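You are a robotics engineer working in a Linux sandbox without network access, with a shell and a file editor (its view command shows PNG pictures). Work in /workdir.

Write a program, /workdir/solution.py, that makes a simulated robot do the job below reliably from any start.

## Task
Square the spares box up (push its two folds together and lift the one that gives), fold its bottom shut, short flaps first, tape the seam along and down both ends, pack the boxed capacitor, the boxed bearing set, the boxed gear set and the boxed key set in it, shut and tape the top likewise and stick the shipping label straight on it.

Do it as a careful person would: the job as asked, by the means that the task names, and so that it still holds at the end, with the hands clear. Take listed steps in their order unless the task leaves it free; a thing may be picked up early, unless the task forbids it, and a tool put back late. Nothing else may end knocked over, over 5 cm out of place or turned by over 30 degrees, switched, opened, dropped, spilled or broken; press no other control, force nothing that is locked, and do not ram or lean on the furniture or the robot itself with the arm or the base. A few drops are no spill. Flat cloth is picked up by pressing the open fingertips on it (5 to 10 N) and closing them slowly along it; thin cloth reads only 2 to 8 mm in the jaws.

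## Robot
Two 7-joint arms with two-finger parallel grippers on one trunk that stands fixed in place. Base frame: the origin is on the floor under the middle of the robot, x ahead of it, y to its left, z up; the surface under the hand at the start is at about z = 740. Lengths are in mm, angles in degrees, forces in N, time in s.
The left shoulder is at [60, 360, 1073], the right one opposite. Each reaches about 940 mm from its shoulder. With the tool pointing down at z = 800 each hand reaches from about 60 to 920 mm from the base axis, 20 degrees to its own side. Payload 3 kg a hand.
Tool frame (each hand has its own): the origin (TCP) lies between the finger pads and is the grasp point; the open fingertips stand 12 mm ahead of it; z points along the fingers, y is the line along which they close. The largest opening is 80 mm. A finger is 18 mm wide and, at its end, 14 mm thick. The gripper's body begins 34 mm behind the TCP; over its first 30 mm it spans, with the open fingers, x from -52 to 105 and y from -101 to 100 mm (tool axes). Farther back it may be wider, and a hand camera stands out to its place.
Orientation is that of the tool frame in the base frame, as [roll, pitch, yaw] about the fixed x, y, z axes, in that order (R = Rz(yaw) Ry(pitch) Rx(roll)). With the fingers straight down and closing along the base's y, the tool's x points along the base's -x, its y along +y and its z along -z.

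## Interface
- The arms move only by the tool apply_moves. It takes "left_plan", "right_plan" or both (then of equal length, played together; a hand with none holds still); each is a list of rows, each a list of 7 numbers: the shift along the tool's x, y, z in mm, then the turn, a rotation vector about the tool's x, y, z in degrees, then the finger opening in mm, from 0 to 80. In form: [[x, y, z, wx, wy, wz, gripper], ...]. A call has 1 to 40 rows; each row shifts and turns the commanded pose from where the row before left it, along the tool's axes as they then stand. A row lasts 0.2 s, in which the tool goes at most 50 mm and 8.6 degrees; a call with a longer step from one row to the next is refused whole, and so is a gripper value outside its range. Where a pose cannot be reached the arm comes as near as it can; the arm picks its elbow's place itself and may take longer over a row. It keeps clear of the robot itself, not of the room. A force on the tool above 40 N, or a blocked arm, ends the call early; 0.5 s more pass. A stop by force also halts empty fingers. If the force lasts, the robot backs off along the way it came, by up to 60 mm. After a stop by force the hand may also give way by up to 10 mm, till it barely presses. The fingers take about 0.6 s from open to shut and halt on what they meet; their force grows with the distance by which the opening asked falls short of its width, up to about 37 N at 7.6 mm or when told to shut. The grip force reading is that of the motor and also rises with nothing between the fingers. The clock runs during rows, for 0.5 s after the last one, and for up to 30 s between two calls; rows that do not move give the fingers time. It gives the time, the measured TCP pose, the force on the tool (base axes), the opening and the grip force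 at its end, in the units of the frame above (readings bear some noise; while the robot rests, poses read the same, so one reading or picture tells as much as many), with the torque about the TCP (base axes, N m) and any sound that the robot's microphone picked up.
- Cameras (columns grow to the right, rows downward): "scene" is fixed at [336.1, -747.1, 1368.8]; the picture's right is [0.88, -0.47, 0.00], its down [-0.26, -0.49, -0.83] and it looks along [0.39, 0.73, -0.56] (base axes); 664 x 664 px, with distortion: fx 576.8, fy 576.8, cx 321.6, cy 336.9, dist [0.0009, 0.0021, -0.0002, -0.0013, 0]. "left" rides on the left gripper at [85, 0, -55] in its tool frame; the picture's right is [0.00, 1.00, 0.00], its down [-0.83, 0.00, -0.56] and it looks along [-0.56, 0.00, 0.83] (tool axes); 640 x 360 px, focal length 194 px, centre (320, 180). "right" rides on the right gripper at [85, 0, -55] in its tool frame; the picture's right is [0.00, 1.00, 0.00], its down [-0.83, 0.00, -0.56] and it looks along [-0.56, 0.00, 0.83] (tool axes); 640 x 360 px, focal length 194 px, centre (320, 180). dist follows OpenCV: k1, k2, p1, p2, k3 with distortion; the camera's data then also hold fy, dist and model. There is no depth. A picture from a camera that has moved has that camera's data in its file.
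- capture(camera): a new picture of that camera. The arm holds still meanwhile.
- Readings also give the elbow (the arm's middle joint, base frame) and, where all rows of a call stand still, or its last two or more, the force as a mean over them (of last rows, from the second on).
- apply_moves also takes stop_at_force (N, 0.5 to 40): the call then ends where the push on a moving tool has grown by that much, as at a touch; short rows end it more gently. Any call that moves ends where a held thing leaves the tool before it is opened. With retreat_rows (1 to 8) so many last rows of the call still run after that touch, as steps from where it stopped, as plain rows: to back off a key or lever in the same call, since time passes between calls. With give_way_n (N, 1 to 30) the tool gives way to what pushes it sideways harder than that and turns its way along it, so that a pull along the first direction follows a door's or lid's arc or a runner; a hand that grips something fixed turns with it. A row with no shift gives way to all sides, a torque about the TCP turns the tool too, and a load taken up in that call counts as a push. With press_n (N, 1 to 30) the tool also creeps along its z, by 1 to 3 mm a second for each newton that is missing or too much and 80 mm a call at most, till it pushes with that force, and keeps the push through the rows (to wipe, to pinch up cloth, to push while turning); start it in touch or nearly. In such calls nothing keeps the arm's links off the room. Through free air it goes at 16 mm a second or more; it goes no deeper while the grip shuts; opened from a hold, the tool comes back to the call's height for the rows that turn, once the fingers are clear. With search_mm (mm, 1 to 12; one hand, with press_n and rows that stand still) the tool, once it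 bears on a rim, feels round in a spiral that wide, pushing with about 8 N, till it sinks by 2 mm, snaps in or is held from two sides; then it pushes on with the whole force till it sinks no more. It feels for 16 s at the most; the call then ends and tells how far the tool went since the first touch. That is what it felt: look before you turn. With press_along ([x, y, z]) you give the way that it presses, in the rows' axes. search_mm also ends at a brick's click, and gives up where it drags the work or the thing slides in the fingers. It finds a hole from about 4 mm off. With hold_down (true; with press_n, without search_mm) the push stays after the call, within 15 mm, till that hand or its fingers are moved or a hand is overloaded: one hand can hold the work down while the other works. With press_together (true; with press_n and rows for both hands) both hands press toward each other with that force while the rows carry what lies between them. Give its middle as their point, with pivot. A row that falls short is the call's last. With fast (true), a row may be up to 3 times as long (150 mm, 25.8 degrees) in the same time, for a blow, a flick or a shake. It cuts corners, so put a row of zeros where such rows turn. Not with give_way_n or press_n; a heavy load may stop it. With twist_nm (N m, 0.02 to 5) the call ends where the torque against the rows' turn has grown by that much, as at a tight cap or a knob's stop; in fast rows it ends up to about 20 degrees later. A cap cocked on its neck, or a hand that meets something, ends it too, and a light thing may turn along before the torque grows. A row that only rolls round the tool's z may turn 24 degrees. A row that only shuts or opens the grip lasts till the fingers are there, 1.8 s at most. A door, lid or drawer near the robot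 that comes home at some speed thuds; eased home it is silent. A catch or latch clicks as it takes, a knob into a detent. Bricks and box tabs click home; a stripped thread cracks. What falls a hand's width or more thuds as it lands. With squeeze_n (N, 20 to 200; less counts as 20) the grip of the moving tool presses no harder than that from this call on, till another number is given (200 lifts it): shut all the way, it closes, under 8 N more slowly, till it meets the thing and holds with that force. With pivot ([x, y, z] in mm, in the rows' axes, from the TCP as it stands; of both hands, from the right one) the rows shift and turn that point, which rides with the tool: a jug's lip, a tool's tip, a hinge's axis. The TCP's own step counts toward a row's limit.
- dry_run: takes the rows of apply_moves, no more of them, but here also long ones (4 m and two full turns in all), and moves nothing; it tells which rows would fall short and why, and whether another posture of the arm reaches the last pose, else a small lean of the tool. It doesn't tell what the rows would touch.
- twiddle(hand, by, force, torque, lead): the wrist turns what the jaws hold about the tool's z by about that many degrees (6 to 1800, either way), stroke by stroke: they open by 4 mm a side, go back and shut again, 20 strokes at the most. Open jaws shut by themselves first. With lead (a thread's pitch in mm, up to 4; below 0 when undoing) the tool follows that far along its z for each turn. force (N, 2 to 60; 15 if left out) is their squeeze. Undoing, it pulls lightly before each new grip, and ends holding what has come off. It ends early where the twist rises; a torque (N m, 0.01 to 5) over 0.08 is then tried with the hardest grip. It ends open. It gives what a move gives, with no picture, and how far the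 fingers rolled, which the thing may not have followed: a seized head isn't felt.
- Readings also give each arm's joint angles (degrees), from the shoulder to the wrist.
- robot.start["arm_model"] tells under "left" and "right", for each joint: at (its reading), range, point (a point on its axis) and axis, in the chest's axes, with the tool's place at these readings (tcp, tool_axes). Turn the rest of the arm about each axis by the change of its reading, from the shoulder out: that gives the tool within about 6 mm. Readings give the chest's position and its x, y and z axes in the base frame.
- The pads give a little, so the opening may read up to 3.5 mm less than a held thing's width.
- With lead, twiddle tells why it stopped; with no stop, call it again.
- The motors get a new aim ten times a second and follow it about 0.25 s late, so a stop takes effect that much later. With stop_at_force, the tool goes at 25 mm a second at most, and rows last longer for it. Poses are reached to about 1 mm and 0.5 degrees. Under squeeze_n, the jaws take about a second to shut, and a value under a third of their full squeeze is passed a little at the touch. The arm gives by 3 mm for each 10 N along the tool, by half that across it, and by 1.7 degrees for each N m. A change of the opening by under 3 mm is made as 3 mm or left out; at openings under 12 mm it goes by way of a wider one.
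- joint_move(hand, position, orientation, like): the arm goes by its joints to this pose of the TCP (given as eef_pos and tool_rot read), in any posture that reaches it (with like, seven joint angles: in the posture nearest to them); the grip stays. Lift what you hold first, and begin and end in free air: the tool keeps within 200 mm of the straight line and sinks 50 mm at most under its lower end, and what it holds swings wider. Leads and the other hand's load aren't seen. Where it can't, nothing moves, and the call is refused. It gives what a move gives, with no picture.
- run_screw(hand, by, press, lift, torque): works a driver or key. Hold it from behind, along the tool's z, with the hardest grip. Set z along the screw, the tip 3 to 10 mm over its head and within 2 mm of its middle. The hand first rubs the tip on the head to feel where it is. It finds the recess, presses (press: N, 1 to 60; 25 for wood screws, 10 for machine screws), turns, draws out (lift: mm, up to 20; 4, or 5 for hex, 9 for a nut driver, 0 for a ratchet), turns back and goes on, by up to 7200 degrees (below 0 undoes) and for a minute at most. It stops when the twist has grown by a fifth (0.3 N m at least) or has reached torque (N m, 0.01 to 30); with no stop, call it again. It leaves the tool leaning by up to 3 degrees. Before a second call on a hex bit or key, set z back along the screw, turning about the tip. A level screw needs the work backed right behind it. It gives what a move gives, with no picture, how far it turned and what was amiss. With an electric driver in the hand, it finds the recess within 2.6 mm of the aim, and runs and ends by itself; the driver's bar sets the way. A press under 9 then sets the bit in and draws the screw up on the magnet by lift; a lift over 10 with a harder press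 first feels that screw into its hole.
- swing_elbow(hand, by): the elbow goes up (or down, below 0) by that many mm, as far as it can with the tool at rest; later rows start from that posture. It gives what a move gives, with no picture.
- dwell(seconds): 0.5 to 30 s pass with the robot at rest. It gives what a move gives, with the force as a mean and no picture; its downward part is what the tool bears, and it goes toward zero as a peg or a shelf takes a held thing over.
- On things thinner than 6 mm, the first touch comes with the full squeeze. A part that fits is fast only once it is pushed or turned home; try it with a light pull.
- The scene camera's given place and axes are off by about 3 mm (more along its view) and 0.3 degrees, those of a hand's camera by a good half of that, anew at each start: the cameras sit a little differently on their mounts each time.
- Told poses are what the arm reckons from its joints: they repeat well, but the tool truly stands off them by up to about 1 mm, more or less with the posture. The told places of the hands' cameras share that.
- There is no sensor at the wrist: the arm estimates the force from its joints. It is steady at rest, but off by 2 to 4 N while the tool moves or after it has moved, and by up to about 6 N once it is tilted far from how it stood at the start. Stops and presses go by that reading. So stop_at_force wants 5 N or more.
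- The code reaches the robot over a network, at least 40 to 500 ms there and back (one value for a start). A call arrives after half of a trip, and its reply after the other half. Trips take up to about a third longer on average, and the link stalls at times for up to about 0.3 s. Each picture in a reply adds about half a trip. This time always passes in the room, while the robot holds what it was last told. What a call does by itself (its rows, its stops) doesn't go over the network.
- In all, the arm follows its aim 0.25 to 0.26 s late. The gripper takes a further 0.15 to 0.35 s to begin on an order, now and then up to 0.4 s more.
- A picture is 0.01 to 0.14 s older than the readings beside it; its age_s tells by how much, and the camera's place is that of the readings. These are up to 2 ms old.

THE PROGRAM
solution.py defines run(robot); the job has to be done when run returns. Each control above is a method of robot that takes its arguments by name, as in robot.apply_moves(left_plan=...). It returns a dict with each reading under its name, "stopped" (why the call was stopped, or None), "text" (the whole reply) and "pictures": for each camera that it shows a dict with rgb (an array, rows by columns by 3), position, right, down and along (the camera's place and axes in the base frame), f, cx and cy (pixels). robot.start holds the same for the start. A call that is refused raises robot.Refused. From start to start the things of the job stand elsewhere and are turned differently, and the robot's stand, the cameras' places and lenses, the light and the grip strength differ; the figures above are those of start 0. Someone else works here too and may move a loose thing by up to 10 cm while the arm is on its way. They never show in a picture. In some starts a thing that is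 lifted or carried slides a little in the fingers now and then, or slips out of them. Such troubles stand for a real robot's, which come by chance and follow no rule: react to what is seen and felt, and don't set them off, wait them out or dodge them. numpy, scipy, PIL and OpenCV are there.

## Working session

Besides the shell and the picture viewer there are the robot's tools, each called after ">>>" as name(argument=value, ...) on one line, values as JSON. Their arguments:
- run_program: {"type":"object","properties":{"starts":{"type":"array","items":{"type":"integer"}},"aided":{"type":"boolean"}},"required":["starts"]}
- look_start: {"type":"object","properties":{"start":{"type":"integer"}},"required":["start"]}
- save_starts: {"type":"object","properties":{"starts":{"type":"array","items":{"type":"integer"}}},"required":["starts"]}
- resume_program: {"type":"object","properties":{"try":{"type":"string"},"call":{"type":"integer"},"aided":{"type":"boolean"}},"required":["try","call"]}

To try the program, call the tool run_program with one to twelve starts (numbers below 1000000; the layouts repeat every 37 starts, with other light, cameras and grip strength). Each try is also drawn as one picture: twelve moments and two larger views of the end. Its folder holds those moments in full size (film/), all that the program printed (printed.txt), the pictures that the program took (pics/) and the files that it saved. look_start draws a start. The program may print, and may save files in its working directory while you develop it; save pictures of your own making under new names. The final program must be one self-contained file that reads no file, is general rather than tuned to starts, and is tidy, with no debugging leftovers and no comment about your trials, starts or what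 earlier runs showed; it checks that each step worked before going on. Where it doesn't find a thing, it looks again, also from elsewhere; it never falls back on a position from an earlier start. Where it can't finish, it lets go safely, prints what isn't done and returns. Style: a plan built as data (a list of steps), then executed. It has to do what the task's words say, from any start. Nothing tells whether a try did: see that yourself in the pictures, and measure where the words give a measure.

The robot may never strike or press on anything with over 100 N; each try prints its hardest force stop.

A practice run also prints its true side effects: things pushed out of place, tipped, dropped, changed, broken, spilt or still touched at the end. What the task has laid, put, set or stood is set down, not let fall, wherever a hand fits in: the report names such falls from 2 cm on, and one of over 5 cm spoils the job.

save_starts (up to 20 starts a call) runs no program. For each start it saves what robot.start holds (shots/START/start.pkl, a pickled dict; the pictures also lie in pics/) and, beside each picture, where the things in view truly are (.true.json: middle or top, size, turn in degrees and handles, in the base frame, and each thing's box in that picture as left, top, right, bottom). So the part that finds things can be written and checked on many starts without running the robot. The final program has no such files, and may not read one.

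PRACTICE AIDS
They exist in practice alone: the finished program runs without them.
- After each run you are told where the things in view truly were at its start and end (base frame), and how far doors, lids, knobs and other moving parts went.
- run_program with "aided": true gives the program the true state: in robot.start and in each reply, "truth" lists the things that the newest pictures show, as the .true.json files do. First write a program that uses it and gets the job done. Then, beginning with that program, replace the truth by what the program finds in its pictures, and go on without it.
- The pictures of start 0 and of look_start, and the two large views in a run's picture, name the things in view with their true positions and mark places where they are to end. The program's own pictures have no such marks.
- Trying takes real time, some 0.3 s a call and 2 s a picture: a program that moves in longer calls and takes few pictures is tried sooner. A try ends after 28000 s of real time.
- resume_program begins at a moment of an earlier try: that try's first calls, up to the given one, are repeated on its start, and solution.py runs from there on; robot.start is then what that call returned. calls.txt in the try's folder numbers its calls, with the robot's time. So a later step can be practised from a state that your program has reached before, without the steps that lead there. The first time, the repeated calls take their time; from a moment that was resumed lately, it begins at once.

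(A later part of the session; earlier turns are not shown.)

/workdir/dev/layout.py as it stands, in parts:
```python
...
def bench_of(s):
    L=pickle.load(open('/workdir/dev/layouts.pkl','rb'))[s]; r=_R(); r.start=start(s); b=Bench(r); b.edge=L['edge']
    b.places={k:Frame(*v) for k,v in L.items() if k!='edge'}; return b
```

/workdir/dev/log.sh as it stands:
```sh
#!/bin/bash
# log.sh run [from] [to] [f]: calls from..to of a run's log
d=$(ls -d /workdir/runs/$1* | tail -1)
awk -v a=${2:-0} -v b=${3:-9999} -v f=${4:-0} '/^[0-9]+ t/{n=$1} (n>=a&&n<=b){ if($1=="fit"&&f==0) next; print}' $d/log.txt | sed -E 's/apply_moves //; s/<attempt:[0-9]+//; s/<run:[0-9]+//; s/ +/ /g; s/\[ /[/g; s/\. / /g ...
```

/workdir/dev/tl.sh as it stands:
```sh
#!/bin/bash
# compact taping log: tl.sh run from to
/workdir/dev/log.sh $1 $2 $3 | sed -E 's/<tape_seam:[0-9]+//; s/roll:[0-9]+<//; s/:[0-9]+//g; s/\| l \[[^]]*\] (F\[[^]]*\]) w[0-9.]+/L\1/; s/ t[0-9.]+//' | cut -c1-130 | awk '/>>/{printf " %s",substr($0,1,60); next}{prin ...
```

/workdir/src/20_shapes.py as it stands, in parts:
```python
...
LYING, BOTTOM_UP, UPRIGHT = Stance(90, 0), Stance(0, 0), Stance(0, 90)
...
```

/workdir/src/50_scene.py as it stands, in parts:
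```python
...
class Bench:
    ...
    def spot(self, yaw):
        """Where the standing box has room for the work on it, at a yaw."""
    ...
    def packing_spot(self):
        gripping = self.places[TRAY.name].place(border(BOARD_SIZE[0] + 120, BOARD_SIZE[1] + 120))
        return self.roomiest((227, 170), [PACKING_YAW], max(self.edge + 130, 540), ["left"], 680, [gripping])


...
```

```bash
cd /workdir && cat runs/056_start18/printed.txt | head -30; cat runs/056_start18/steps.txt; cat runs/056_start4/steps.txt
```

```text
tape the bottom: the right hand stopped (out of reach)
tape the bottom: the left and the right hand stopped (out of reach)
tape the bottom: the right hand stopped (stopped in row 3 (right hand): the arm was blocked; the commanded pose is now the measured one)
tape the bottom: the left and the right hand stopped (out of reach)
tape the bottom: the right hand stopped (stopped in row 2 (right hand): the arm was blocked; the commanded pose is now the measured one)
tape the bottom: the left and the right hand stopped (out of reach)
FAILED 8@83 tape the botto t650 e[ 0.2 -0.6 0.7] [90 90 86 80]/89.7 [90 90 90 90]
0@0 find the thing t2 
1@3 push the box o t63 
2@26 stand it botto t86 e[ 0.2 0.9 -0.7] [75 1 1 1]/75.2 [0 0 0 0]
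3@36 square it t108 e[ 1. 1. -0.] [90 3 1 2]/90.6 [-2 -2 0 0]
4@46 fold the short t140 e[1.2 0.5 0.2] [89 59 1 2]/89.6 [69 68 0 0]
5@54 turn the box l t161 e[ 1.4 1. -0.6] [90 59 2 3]/90.1 [68 68 0 0]
6@64 fold the first t184 e[ 1.1 0.1 -0.9] [90 85 45 4]/89.8 [86 86 44 1]
7@74 fold the secon t206 e[0. 0.4 0.7] [90 83 50 48]/89.6 [87 87 52 47]
8@83 tape the botto t650 e[ 0.2 -0.6 0.7] [90 90 86 80]/89.7 [90 90 90 90]
0@0 find the thing t3 
1@3 push the box o t48 
2@18 stand it botto t74 e[-1.6 1.9 0.2] [73 2 1 -2]/75.0 [0 0 0 0]
3@29 square it t96 e[-1.9 1.8 0.7] [90 1 1 3]/92.0 [-2 0 0 0]
4@39 fold the short t128 e[-0.8 1.9 0.1] [87 53 1 4]/89.4 [68 68 0 0]
5@47 turn the box l t148 e[-1.4 1.2 -0.5] [94 19 3 0]/91.9 [68 68 0 0]
6@57 fold the first t172 e[-0.6 1.4 -0.9] [93 85 45 2]/91.6 [85 88 44 1]
7@67 fold the secon t194 e[-2.1 1.3 0.3] [93 89 50 53]/91.0 [88 88 52 48]
8@76 tape the botto t392 e[-1.8 1.  0.1] [92 88 75 81]/90.6 [90 90 90 90]
9@161 put the tape g t460 e[-1.8 1.  0.1] [92 88 75 81]/90.6 [90 90 90 90]
```

```bash
cd /workdir && ls runs/056_start4 runs/056_start4/film runs/056_start4/pics | head -120; dev/tl.sh 056_start18 118 200 | cut -c1-190
```

```text
runs/056_start4:
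calls.txt
film
film.png
log.txt
pics
printed.txt
raw.pkl
solution.py
state_0.pkl
state_1.pkl
state_2.pkl
state_3.pkl
state_4.pkl
state_5.pkl
state_6.pkl
state_7.pkl
state_8.pkl
state_9.pkl
steps.txt
truth_137.pkl
truth_138.pkl
truth_142.pkl
truth_157.pkl
truth_158.pkl
truth_160.pkl
truth_161.pkl
truth_165.pkl
truth_167.pkl
truth_168.pkl
truth_17.pkl
truth_170.pkl
truth_171.pkl
truth_173.pkl
truth_174.pkl
truth_176.pkl
truth_177.pkl
truth_18.pkl
truth_181.pkl
truth_183.pkl
truth_184.pkl
truth_186.pkl
truth_187.pkl
truth_189.pkl
truth_190.pkl
truth_192.pkl
truth_193.pkl
truth_197.pkl
truth_199.pkl
truth_2.pkl
truth_200.pkl
truth_202.pkl
truth_203.pkl
truth_205.pkl
truth_206.pkl
truth_208.pkl
truth_209.pkl
truth_28.pkl
truth_29.pkl
truth_3.pkl
truth_38.pkl
truth_39.pkl
truth_46.pkl
truth_47.pkl
truth_5.pkl
truth_56.pkl
truth_57.pkl
truth_6.pkl
truth_66.pkl
truth_67.pkl
truth_75.pkl
truth_76.pkl
truth_78.pkl

runs/056_start4/film:
00_0s.png
01_32s.png
02_49s.png
03_74s.png
04_101s.png
05_129s.png
06_165s.png
07_200s.png
08_252s.png
09_315s.png
10_375s.png
11_461s.png

runs/056_start4/pics:
000_left.json
000_left.png
000_right.json
000_right.png
000_scene.json
000_scene.png
002_left.json
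002_left.png
003_right.json
003_right.png
006_left.json
006_left.png
007_right.json
007_right.png
023_left.json
023_left.png
024_right.json
024_right.png
039_left.json
039_left.png
040_right.json
040_right.png
052_left.json
052_left.png
053_right.json
053_right.png
063_left.json
063_left.png
064_right.json
064_right.png
076_left.json

118 lay<seam LF[-2.1 0 19 ] | r [467.3 -217 1105.9] F[-1.2 0.6 1.9] w22.1
119 lay<seam LF[-2.3 0.2 19.2] | r [425.5 -217.3 1096.3] F[0.6 0.4 -0.9] w21.8  >> heard: rip
120 lay<seam LF[-2.1 0 18.9] | r [425.9 -217.5 1096 ] F[-0.5 0.2 0.8] w21.8
121 lay<seam LF[-2.1 0.2 19.1] | r [385.2 -217.9 1083.9] F[0.5 0.2 0.4] w21.8  >> heard: rip
122 lay<seam LF[-2 0.1 19 ] | r [345.9 -218.3 1068.4] F[0 0 1.1] w21.8  >> heard: rip
123 lay<seam LF[-2.1 0.2 19.1] | r [320.3 -218.6 1061.6] F[0.6 -0.4 0.1] w21.8  >> heard: rip
124 near_end LF[-2 1.1 18.4] | r [293.1 -219.3 1067.9] F[1.1 0.9 -6 ] w22.1  >> right hand out of reach, approached as far as the arm ca
125 withdraw<succeeds LF[-0.9 0.3 17.4] | r [292.4 -219.3 1139.6] F[-0.1 1.7 -6.8] w22.1
126 withdraw<succeeds LF[1.4 -0.7 0.6] | r [292.5 -219.4 1139.4] F[-0.5 1.2 -6.8] w22.1
127 withdraw<succeeds LF[1.8 2 1.5] | r [612.2 -514.7 1062.4] F[0.7 -1.4 -6.6] w22.1  >> heard: snap
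128 grip<get_clear<succeeds LF[1.9 2 1.4] | r [612.3 -514.7 1062.4] F[0.9 -1.1 -6.8] w22.1
129 get_clear<succeeds<<genexpr> LF[0.9 0.8 -0.2] | r [612.7 -514.8 1062.4] F[0.6 -0.8 -6.4] w22.1
130 rise<get_clear<succeeds LF[1 0.6 0 ] | r [612.8 -515.4 1141.9] F[-0.6 -0.2 -5.9] w22.1
131 travel<get_clear<succeeds LF[2.4 0.9 1.5] | r [530.8 -514.4 1141.4] F[1.8 -2 -4.7] w22.1
132 put_back<get_clear<succeeds LF[2.3 1 0.9] | r [531.5 -514.3 917.3] F[-1.1 -1.7 -3.3] w22.1
133 put_back<get_clear<succeeds LF[1.8 1.2 1 ] | r [532.5 -514.7 789.8] F[-1 -1 -3.8] w22.1
134 put_back<get_clear<succeeds LF[1.7 0.3 0.2] | r [532.7 -514.8 767.9] F[-0.4 -1.1 -2 ] w22.1 STOP stopped in row 9 (right hand)  >> stopped in row 9 (right hand): the force on the tool ch
135 grip<release<put_back LF[1.7 0.3 0.2] | r [532.8 -514.9 767.9] F[0 -1 1.3] w52.0
136 put_back<get_clear<succeeds LF[1.8 0.5 1.3] | r [529.8 -514.6 838 ] F[-0.1 -1.6 -1 ] w52.0
137 travel<views_of<see_box LF[-0.2 -0.1 1 ] | r [524.7 -341.1 1108.9] F[0.1 -2.4 0.6] w79.9
138 capture look<views_of<see_box left
139 capture look<views_of<see_box right
140 travel<travel_both<is_taped LF[1.3 0.5 0.3] | r [596.8 -293.5 1089.5] F[1.4 -1.1 -1.4] w79.9  >> left hand out of reach, approached as far as the arm can
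141 joint_move swing<travel<see LF[0.6 -0.4 1.4] | r [515 -589.9 1060 ] F[0.5 0.3 0.3] w79.9
142 travel<see<take_gun LF[1.6 -0.4 1 ] | r [555.6 -519.9 898.1] F[0.4 -0.5 -0.6] w79.9
143 capture look<see<take_gun right
144 take_gun<succeeds LF[1.1 0.5 1.1] | r [533.5 -515.8 822.9] F[-0.2 -0.6 0.8] w56.1
145 take<take_gun LF[1.3 0.4 1.1] | r [533.5 -515.8 768 ] F[0.2 -2.5 0.2] w56.1
146 grip<take<take_gun LF[1.1 0.5 1.1] | r [533.4 -515.8 768 ] F[-0.6 -3 0.1] w22.1
147 take_gun<succeeds LF[1.7 0.6 0.7] | r [532.8 -516 918.1] F[0.4 -2.6 -6 ] w22.1
148 travel<shut_flaps LF[1 0.7 1 ] | r [532.9 -515.9 918.4] F[0.2 -2.2 -4.4] w22.1
149 shut_flaps<succeeds LF[1.4 0.8 1.6] | r [533 -515.7 918.4] F[0.1 -1.8 -4.5] w22.1
150 shut_flaps<succeeds LF[0.7 1 10.3] | r [532.9 -515.6 918.5] F[0 -1.7 -4.6] w22.1
151 far_end<succeeds LF[0.8 0.9 10.5] | r [762.2 -212.2 1060.1] F[-0.1 0.8 -6.2] w22.1
152 hover<far_end LF[0.9 0.5 10.3] | r [750.1 -212.7 1044 ] F[-0.6 -0.4 -5.4] w22.1
153 lay<far_end LF[0.9 0.7 10.3] | r [739.8 -212.6 1043.5] F[0.7 -1.3 -6 ] w22.1
154 lay<far_end LF[0.8 0.9 10.5] | r [736.7 -212.5 1043.8] F[3.1 -1.1 -7.4] w22.1  >> heard: rip
155 lay<far_end LF[0.7 0.8 10.4] | r [735.3 -212.8 1044.1] F[4.5 -0.5 -7.3] w22.1
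156 lay<far_end LF[0.6 0.7 10.4] | r [734.8 -212.5 1056 ] F[4.9 -0.9 -7.6] w22.1  >> heard: rip
157 lay<far_end LF[0.6 0.9 10.4] | r [734.7 -213 1068.3] F[3.4 -1.5 -7.1] w22.1
158 lay<far_end LF[0.5 0.8 10.4] | r [734.3 -213.2 1068.4] F[4 -1.2 -6.7] w22.1
159 lay<far_end LF[0.2 0.9 10.4] | r [733.6 -213.5 1080.5] F[4 -0.5 -7.5] w22.1  >> heard: rip
160 hover<far_end LF[0.8 0.5 10.3] | r [718.2 -213 1108.1] F[1.3 0.1 -5.8] w22.1
161 lay<seam LF[1 0.3 10.1] | r [718.1 -213.2 1101.9] F[-0.1 0.3 0.6] w22.1  >> heard: rip
162 lay<seam LF[1 0.6 10.2] | r [695.8 -213.1 1101.3] F[0.6 0.2 0.3] w22.1  >> heard: rip
163 lay<seam LF[1 0.5 10.1] | r [695.9 -213.1 1101.3] F[0.6 0.2 0.3] w22.1
164 lay<seam LF[1.2 0.4 10.1] | r [670.8 -213.6 1101.2] F[2.1 0.2 3.2] w22.1  >> heard: rip
165 seam<succeeds LF[1.9 1.8 0.5] | r [670.6 -213.6 1101 ] F[0.4 -0.5 2.3] w22.1  >> heard: rip
166 seam<succeeds LF[-2.3 3.4 17.4] | r [670.3 -214 1101.1] F[0.4 -1.2 1.6] w22.1
167 lay<seam LF[-1.8 2.6 17.3] | r [640.6 -214.6 1107.3] F[2.2 -0.6 3.4] w22.1
168 lay<seam LF[-1.8 2.6 17.4] | r [596.8 -215.4 1112.5] F[2.2 0.5 0.3] w22.1  >> heard: rip
169 lay<seam LF[-1.8 2.5 17.5] | r [553.4 -215.6 1113.7] F[2.2 -1.9 -0.8] w22.1  >> heard: rip
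170 lay<seam LF[-1.6 2.2 17.2] | r [553.4 -215.7 1113.7] F[1.8 -1 2.2] w22.1
171 lay<seam LF[-1.8 2.4 17.4] | r [509.7 -216.6 1111 ] F[4 -1.1 1.9] w22.1  >> heard: rip
172 lay<seam LF[-1.7 2.3 17.4] | r [467.4 -217.6 1105.3] F[0.7 0.3 0.6] w22.1  >> heard: rip
173 lay<seam LF[-1.8 2.3 17.5] | r [425.1 -218.5 1096.6] F[0.6 -0.1 -1.5] w21.8  >> heard: rip
174 lay<seam LF[-1.7 2.3 17.5] | r [425.4 -217.9 1096.4] F[0.1 -0.8 0.1] w21.8
175 lay<seam LF[-1.7 2.5 17.5] | r [384.7 -218.7 1083.9] F[0.4 -0.7 -0.6] w21.8  >> heard: rip
176 lay<seam LF[-1.5 2.2 17.5] | r [384.5 -219.1 1083.7] F[-0.2 0 1.3] w21.8
177 lay<seam LF[-1.7 2.4 17.5] | r [346.3 -219.6 1068.6] F[2.1 -1.2 -0.6] w21.8  >> heard: rip
178 lay<seam LF[-1.7 2.4 17.4] | r [345.9 -219.5 1068.3] F[1.1 -1.4 0.7] w21.8
179 lay<seam LF[-1.5 2.4 17.4] | r [319 -219.8 1061.2] F[0.7 -0.3 -0.7] w21.8  >> heard: rip
180 lay<seam LF[-1.4 2.2 17.4] | r [319.1 -220.2 1061 ] F[-0.4 0.2 -0.1] w21.8
181 near_end LF[-2 1.7 16.4] | r [288 -221.8 1066.4] F[0.4 0.3 -6 ] w22.1
182 hover<near_end LF[-1.8 1.8 16.8] | r [287.8 -221 1044 ] F[-0.6 0.3 -5.1] w22.1
183 lay<near_end LF[-1.6 1.6 16.7] | r [300 -220.5 1043.6] F[-4 -1 -6.9] w22.1
184 lay<near_end LF[-0.5 1.5 16.6] | r [301.8 -220.8 1043.8] F[-5.3 0 -5.9] w22.1  >> heard: rip
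185 lay<near_end LF[-0.5 1.4 16.5] | r [302.4 -220.6 1033.5] F[-3.8 -0.7 -4 ] w22.1
186 lay<near_end LF[0.6 1.3 16.2] | r [304 -220.9 1033 ] F[-4.6 -0.1 -5.1] w22.1  >> heard: rip
187 lay<near_end LF[0.5 1.5 16.1] | r [305.2 -220.1 1022.5] F[-4.2 0.2 -5.2] w22.1
188 lay<near_end LF[0.5 1.5 16.2] | r [307.2 -220.2 1022.1] F[-4.5 -0.1 -5.5] w22.4
189 lay<near_end LF[0.6 1.6 16.2] | r [308.8 -219.8 1011.9] F[-4.1 -0.4 -4.1] w22.8  >> heard: rip
190 lay<near_end LF[0.7 1.6 16.1] | r [310.4 -220 1011.3] F[-5.2 0.2 -4.4] w22.8
191 cut LF[0.7 1.6 16.1] | r [292.1 -220.4 1011.5] F[1.3 -0.1 -5.8] w22.8
192 cut LF[1.6 0.8 15.1] | r [303.2 -220 1090.8] F[1.5 1.6 -23.9] w23.1  >> the right forearm leant on something, up to 20 N
193 withdraw<succeeds LF[1.4 0 1 ] | r [304.6 -220.1 1144.6] F[-0.5 -0.4 -6.7] w23.8 STOP stopped in row 3 (right hand): the arm w  >> the right forearm leant on something, up to 23 N  >> he
194 grip<get_clear<succeeds LF[2 1.5 3 ] | r [304.5 -220.1 1144.3] F[-1 0.5 -7 ] w23.8
195 get_clear<succeeds<<genexpr> LF[2.4 0.5 0.3] | r [304.6 -220.4 1144.2] F[-0.5 0.6 -7.4] w23.8
196 rise<get_clear<succeeds LF[2.2 1.1 0 ] | r [304.5 -220.2 1144.2] F[-0.6 0.4 -7.8] w23.8
197 travel<get_clear<succeeds LF[1.2 1.6 -0.2] | r [530.2 -515.4 1139.3] F[0 -0.1 -5.1] w22.1
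198 put_back<get_clear<succeeds LF[0.5 1.7 0.2] | r [529.5 -515 916.9] F[0.2 -1.8 -4.5] w22.1
199 put_back<get_clear<succeeds LF[0.8 1 0 ] | r [528.4 -515.7 790.2] F[-0.9 -0.8 -0.7] w22.1
200 put_back<get_clear<succeeds LF[0.7 1.6 0.1] | r [528 -516 770.9] F[-1.6 0.3 -2.7] w22.1 STOP stopped in row 9 (right hand): th  >> stopped in row 9 (right hand): the force on the tool ch
```

View /workdir/runs/056_start4/film.png

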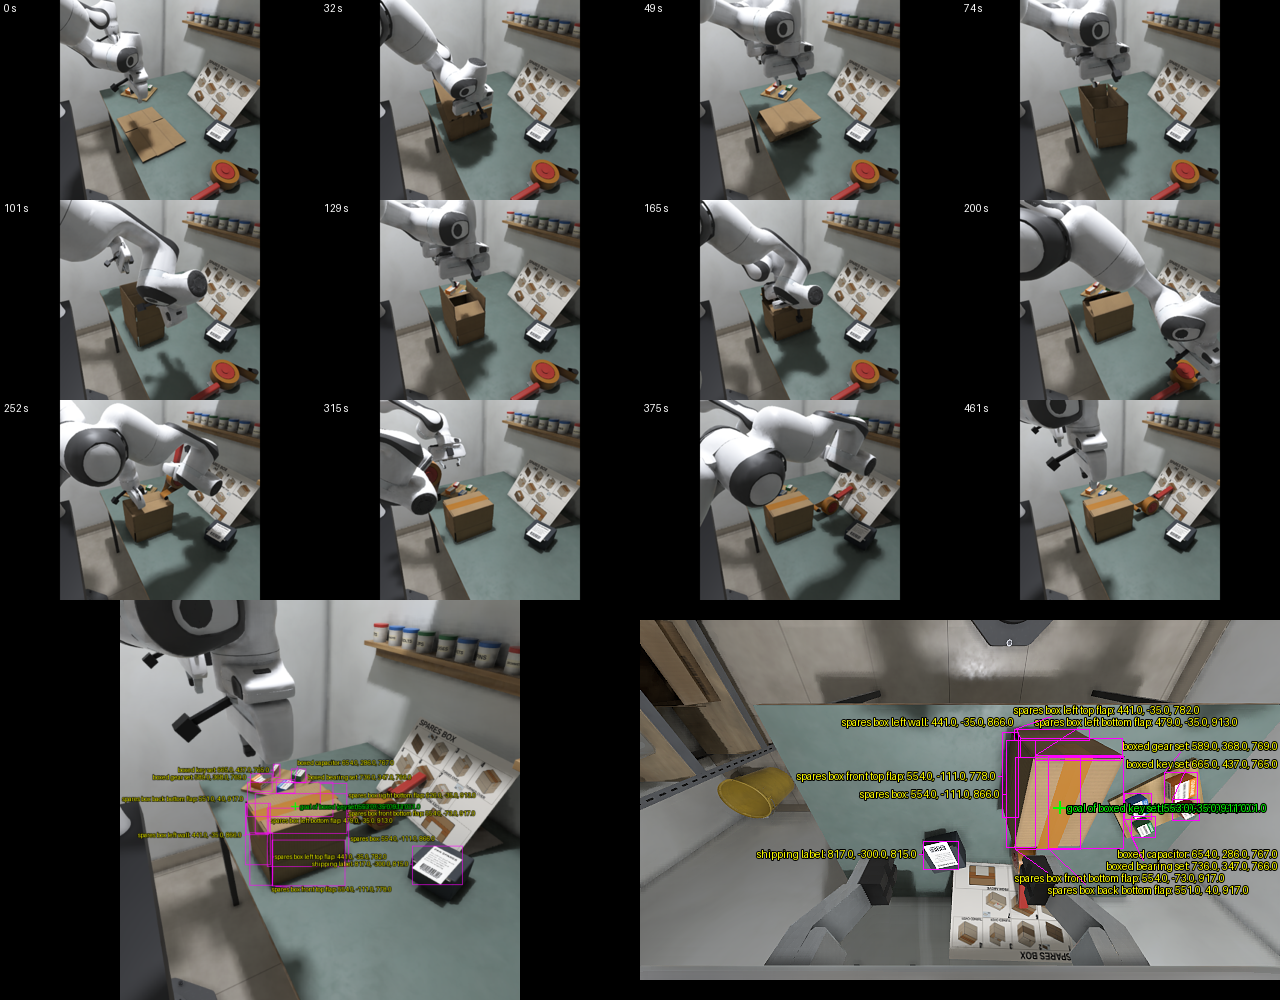

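View /workdir/runs/056_start18/film.png

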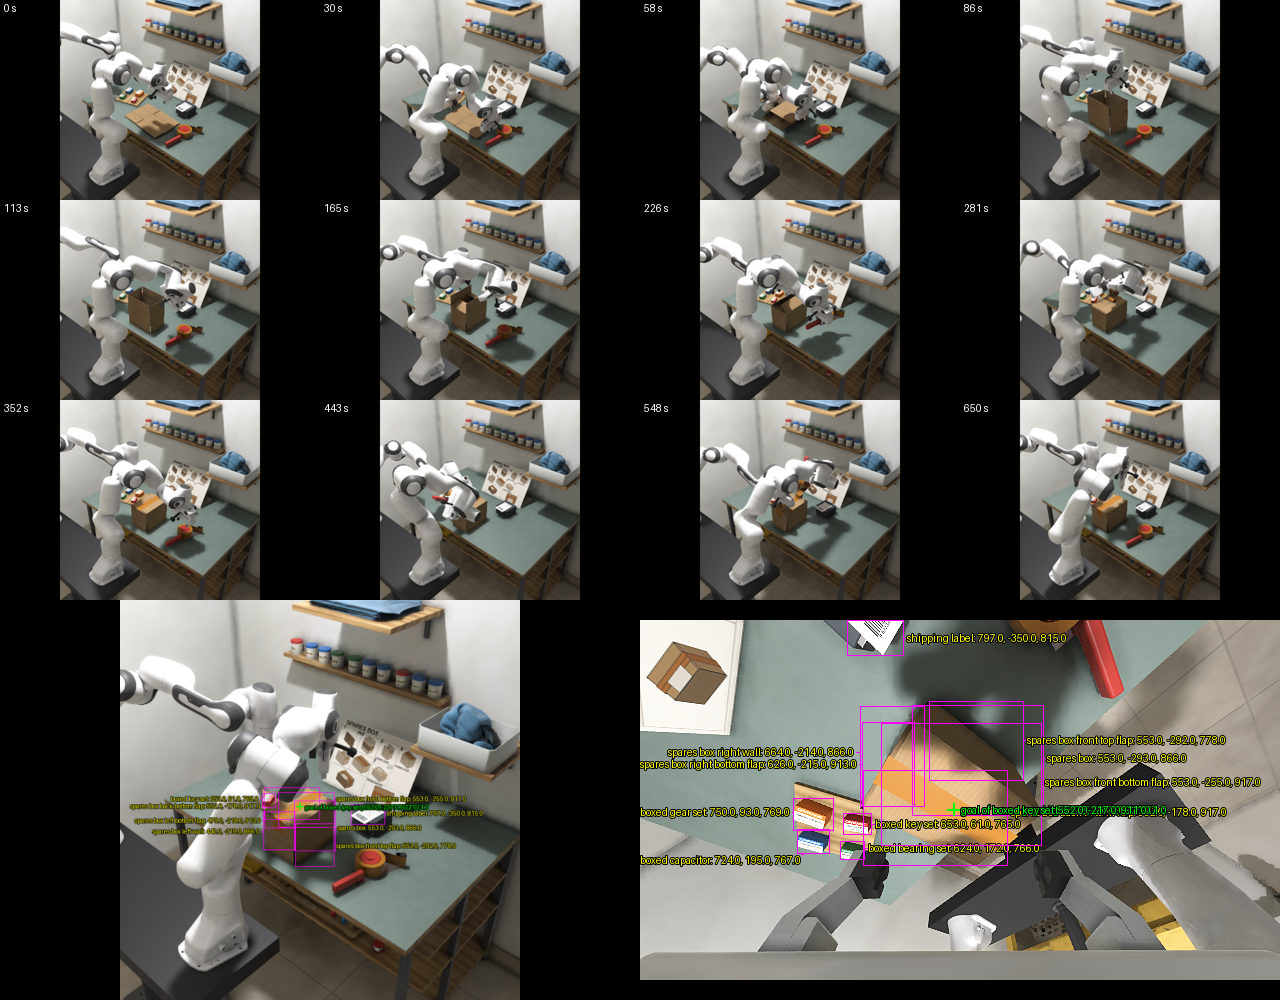

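```bash
cd /workdir && cat dev/layout.py dev/data.py; nproc; free -g; grep -n "out of reach\|leant" runs/056_start*/log.txt | cut -c1-330 | head -20
```

```text
import sys; sys.path.insert(0,'/workdir/dev'); from vis import *
exec(''.join(open(f).read() for f in sorted(glob.glob('/workdir/src/[4-8]*.py'))))
def start(s): return pickle.load(open(f'/workdir/shots/{s}/start.pkl','rb'))
def fr(t,by=0): return Frame(*t['centre'][:2],t['yaw']+by)
def views(s):
    S=start(s); return {h:View(S['pictures'][h],hand_grey(S['pictures'][h]),80) for h in HANDS}
class _R: pass
def bench_of(s):
    L=pickle.load(open('/workdir/dev/layouts.pkl','rb'))[s]; r=_R(); r.start=start(s); b=Bench(r); b.edge=L['edge']
    b.places={k:Frame(*v) for k,v in L.items() if k!='edge'}; return b
import sys,json,glob; sys.path.insert(0,'/workdir/dev')
from geo import *
def truth(s):
    T={}
    for f in glob.glob(f'/workdir/shots/{s}/pics/*.true.json'):
        for t in json.load(open(f))['things']: T[t['name']]=t
    return T
def frame(t):
    a=np.radians(t['yaw']); return np.array(t['centre'],float),np.array([np.cos(a),np.sin(a),0]),np.array([-np.sin(a),np.cos(a),0])
2
               total        used        free      shared  buff/cache   available
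Mem:               3           0           3           0           0           3
Swap:              0           0           0
runs/056_start15/log.txt:54:      >> left hand out of reach, approached as far as the arm can: row 8 (row 8: the arm would meet the robot's body; short by 21.0 mm and 0.0 degrees)
runs/056_start18/log.txt:191:      >> right hand out of reach, approached as far as the arm can: row 8 (row 8: joint 4 at its end (1 is at the shoulder); short by 5.0 mm and 0.0 degrees)
runs/056_start18/log.txt:218:      >> left hand out of reach, approached as far as the arm can: row 6 (row 6: the arm would meet the other arm; short by 13.0 mm and 7.0 degrees)
runs/056_start18/log.txt:291:      >> the right forearm leant on something, up to 20 N
runs/056_start18/log.txt:293:      >> the right forearm leant on something, up to 23 N
runs/056_start18/log.txt:320:      >> left hand out of reach, approached as far as the arm can: row 6 (row 6: the arm would meet the other arm; short by 7.0 mm and 4.0 degrees)
runs/056_start18/log.txt:390:      >> the right forearm leant on something, up to 9 N
runs/056_start18/log.txt:392:      >> the right forearm leant on something, up to 25 N
runs/056_start18/log.txt:395:      >> the right forearm leant on something, up to 5 N
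runs/056_start18/log.txt:397:      >> the right forearm leant on something, up to 7 N
runs/056_start18/log.txt:399:      >> the right forearm leant on something, up to 9 N
runs/056_start18/log.txt:401:      >> the right forearm leant on something, up to 19 N
runs/056_start18/log.txt:404:      >> the right forearm leant on something, up to 19 N
runs/056_start18/log.txt:425:      >> left hand out of reach, approached as far as the arm can: row 6 (row 6: the arm would meet the other arm; short by 7.0 mm and 3.0 degrees)
runs/056_start31/log.txt:11:      >> left hand out of reach, approached as far as the arm can: row 15 (row 15: the arm is stretched; short by 23.0 mm and 0.0 degrees)
runs/056_start31/log.txt:14:      >> left hand out of reach, approached as far as the arm can: row 1 (row 1: the arm is stretched; short by 8.0 mm and 0.0 degrees)
runs/056_start31/log.txt:17:      >> left hand out of reach, approached as far as the arm can: row 1 (row 1: the arm is stretched; short by 8.0 mm and 0.0 degrees)
runs/056_start31/log.txt:20:      >> left hand out of reach, approached as far as the arm can: row 1 (row 1: the arm is stretched; short by 8.0 mm and 0.0 degrees)
runs/056_start4/log.txt:216:      >> left hand out of reach, approached as far as the arm can: row 10 (row 10: the arm would meet the other arm; short by 6.0 mm and 3.0 degrees)
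```

```bash
cd /workdir && cat dev/vis.py; cat > dev/spots.py <<'E'
import sys; sys.path.insert(0,'/workdir/dev'); from layout import *
f=lambda p:f'({p.x:4.0f},{p.y:4.0f})'
for s in range(37):
    b=bench_of(s); P=b.places; b.stance=BOTTOM_UP; a,c=b.spot(-90),b.spot(0); b.stance=UPRIGHT; d=b.spot(0); p=b.packing_spot()
    print(s,f'e{b.edge:.0f}',*[f'{n[:4]}{f(P[n])}{P[n].yaw:4.0f}' for n in P],'|',f(a),f(c),f(d),f(p))
E
python3 dev/spots.py
```

```text
import sys; sys.path.insert(0,'/workdir/dev')
import data; from data import truth,load,sheet,glob,json,ortho
exec(''.join(open(f).read() for f in sorted(glob.glob('/workdir/src/[123]*.py'))))
np.set_printoptions(precision=1,suppress=True,linewidth=200)
def draw(pic,view,items):
    im=pic['rgb'].copy()
    for shape,fr in items:
        for p in shape: cv2.polylines(im,[np.round(view.pixels(fr.place(p))*16).astype(np.int32)],True,(255,0,255),1,cv2.LINE_AA,4)
    return im
def err(fr,x,y,yaw,per=360): return np.array([fr.x-x,fr.y-y,wrap(fr.yaw-yaw,per)])
import pickle,os,re
def shots(run):
    """[(call, camera, picture, view, truth, line)] of a run"""
    d=glob.glob(f'/workdir/runs/{run}' if 'start' in run else f'/workdir/runs/{run}_*')[0]; L=open(d+'/log.txt').read().split('\n'); out=[]; w={'left':80,'right':80}; caps=[]
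    for l in L:
        m=re.findall(r' w([-\d.]+)',l)
        if len(m)==2: w=dict(zip(HANDS,map(float,m)))
        if ' capture ' in l: caps.append((int(l.split()[0]),l.split()[-1],dict(w),l))
    f=sorted(glob.glob(d+'/pics/*.png'),key=lambda p:int(os.path.basename(p).split('_')[0])); f=[p for p in f if not os.path.basename(p).startswith('000')][-len(caps):]
    S=pickle.load(open(sorted(glob.glob(d+'/state_*.pkl'))[0],'rb'))['start']
    for (n,c,w,l),p in zip(caps,f):
        assert c in p,(c,p); P=load(p); t=f'{d}/truth_{n}.pkl'
        out.append((n,c,P,View(P,hand_grey(S['pictures'][c]),w[c]) if c in HANDS else None,pickle.load(open(t,'rb')) if os.path.exists(t) else None,l))
    return out
def truebox(T):
    c=np.mean([T[w+' wall']['centre'] for w in('left','right')],axis=0); return Frame(c[0],c[1],T['spares box']['yaw']),c[2]-740
0 e385 pick( 668, 274) -17 tape( 600,-570)  19 labe( 811,-333)  10 | ( 520, -90) ( 550, -90) ( 550, -10) ( 540, -30)
1 e485 pick( 776, 341)   9 tape( 684,-340)   2 labe( 899,-195)   0 | ( 578, -20) ( 613, -20) ( 613,  70) ( 615,  10)
2 e485 pick( 652, 222) -45 tape( 626,-490) -23 labe( 886,-375) -13 | ( 578,-150) ( 613,-150) ( 613, -70) ( 575,-120)
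3 e385 pick( 685, 288) -24 tape( 686,-498)  11 labe( 812,-330)  37 | ( 520, -80) ( 550, -80) ( 550,   0) ( 540,   0)
4 e385 pick( 654, 358)  39 tape( 657,-470)   2 labe( 817,-300)  18 | ( 520, -30) ( 550, -30) ( 550,   0) ( 540,  30)
5 e385 pick( 688, 347)  82 tape( 546,-411) -24 labe( 736,-181) -13 | ( 520,  50) ( 550,  50) ( 550, 140) ( 540,  30)
6 e485 pick( 721, 290)   1 tape( 722,-456)   7 labe( 903,-286)   9 | ( 578, -60) ( 613, -60) ( 613, -10) ( 595, -60)
7 e485 pick( 780, 354)  46 tape( 765,-422)  12 labe( 912,-171) -26 | ( 578, -30) ( 613, -30) ( 613, 120) ( 615,  70)
8 e385 pick( 676, 346)  25 tape( 618,-459) -11 labe( 790,-232) -15 | ( 520, -30) ( 550, -30) ( 550,  70) ( 540,  10)
9 e385 pick( 754, 215) -42 tape( 628,-472)   3 labe( 853,-293)  15 | ( 520,-140) ( 550,-140) ( 550, -40) ( 540, -40)
10 e485 pick( 760, 334) -23 tape( 676,-432)  22 labe( 932,-271)  14 | ( 578, -30) ( 613, -30) ( 613,   0) ( 615,  50)
11 e485 pick( 758, 257)  82 tape( 668,-410)  -4 labe( 901,-320)  11 | ( 578, -80) ( 613, -80) ( 613,   0) ( 595, -50)
12 e485 pick( 820, 352)  51 tape( 678,-472)   5 labe( 928,-318)  13 | ( 578,   0) ( 613,   0) ( 613,   0) ( 615, 110)
13 e335 pick( 619, 208) -31 tape( 536,-488)   1 labe( 749,-345)   0 | ( 520,-150) ( 550,-150) ( 550, -50) ( 540,-100)
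14 e485 pick( 834, 149) -28 tape( 676,-490)   4 labe( 889,-390)   0 | ( 578,-180) ( 613,-180) ( 613, -80) ( 585, -60)
15 e385 pick( 658, 412)  22 tape( 627,-378)  -6 labe( 788,-138) -14 | ( 520,   0) ( 550,   0) ( 550, 140) ( 540,  60)
16 e435 pick( 614, 346)  78 tape( 627,-484) -20 labe( 876,-267) -35 | ( 528, -10) ( 563, -10) ( 563,  20) ( 565,  20)
17 e535 pick( 772, 263) -77 tape( 738,-441)   1 labe( 949,-295)   0 | ( 628, -90) ( 663, -90) ( 663, -10) ( 625, -70)
18 e385 pick( 690, 128)  16 tape( 572,-502) -12 labe( 797,-350)  -5 | ( 520,-210) ( 550,-210) ( 550,-100) ( 500,-180)
19 e435 pick( 668, 383) -32 tape( 603,-432) -11 labe( 837,-269)   0 | ( 528,   0) ( 563,   0) ( 563,  40) ( 565,  80)
20 e435 pick( 718, 314)   1 tape( 639,-486)   0 labe( 849,-345)   0 | ( 528, -30) ( 563, -30) ( 563,   0) ( 565, -20)
21 e385 pick( 656, 166)  -6 tape( 687,-526) -24 labe( 851,-286)  38 | ( 520,-180) ( 550,-180) ( 550,-120) ( 500,-150)
22 e435 pick( 667, 224)   1 tape( 633,-538)   1 labe( 849,-395)   0 | ( 528,-120) ( 563,-120) ( 563, -80) ( 535,-120)
23 e335 pick( 502, 214)  60 tape( 531,-560)  -6 labe( 760,-425)  11 | ( 520,-150) ( 550,-150) ( 550,-130) ( 520,-140)
24 e435 pick( 720, 347)  87 tape( 628,-351)  -7 labe( 842,-171) -19 | ( 528,   0) ( 563,   0) ( 563, 130) ( 565,  30)
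25 e435 pick( 607, 308) -29 tape( 688,-530) -12 labe( 854,-305) -11 | ( 528, -70) ( 563, -70) ( 563,   0) ( 565, -20)
26 e385 pick( 751, 257)  29 tape( 652,-471)  -3 labe( 817,-278) -10 | ( 520,-120) ( 550,-120) ( 550,  20) ( 540, -40)
27 e435 pick( 764, 246) -63 tape( 634,-489)   1 labe( 849,-345)   0 | ( 528,-130) ( 563,-130) ( 563, -40) ( 565, -60)
28 e485 pick( 799, 287) -91 tape( 770,-454)  20 labe( 901,-241)  21 | ( 578, -50) ( 613, -50) ( 613,   0) ( 615, -20)
29 e485 pick( 720, 328)  28 tape( 630,-428)  14 labe( 859,-299)   8 | ( 578, -50) ( 613, -50) ( 613,  10) ( 615, -30)
30 e485 pick( 658, 336) -19 tape( 678,-480)   1 labe( 910,-238)   2 | ( 578, -30) ( 613, -30) ( 613,  30) ( 615,   0)
31 e535 pick( 784, 186) -84 tape( 735,-540)   1 labe( 949,-395)   0 | ( 628,-160) ( 663,-160) ( 663, -90) ( 625,-140)
32 e435 pick( 730, 254)   9 tape( 648,-522)   8 labe( 845,-283) -17 | ( 528,-100) ( 563,-100) ( 563,  10) ( 565, -70)
33 e485 pick( 708, 130) -36 tape( 764,-556) -10 labe( 913,-353)  24 | ( 578,-240) ( 613,-240) ( 613,-160) ( 575,-160)
34 e385 pick( 702, 221)  28 tape( 573,-524)  -9 labe( 819,-366)  35 | ( 520,-160) ( 550,-160) ( 550, -70) ( 540,-100)
35 e485 pick( 814, 188) -31 tape( 684,-488)   1 labe( 899,-345)   0 | ( 578,-160) ( 613,-160) ( 613, -50) ( 605, -40)
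36 e385 pick( 742, 240) -23 tape( 633,-543)  10 labe( 869,-324) -23 | ( 520,-110) ( 550,-110) ( 550,   0) ( 540, -10)
```

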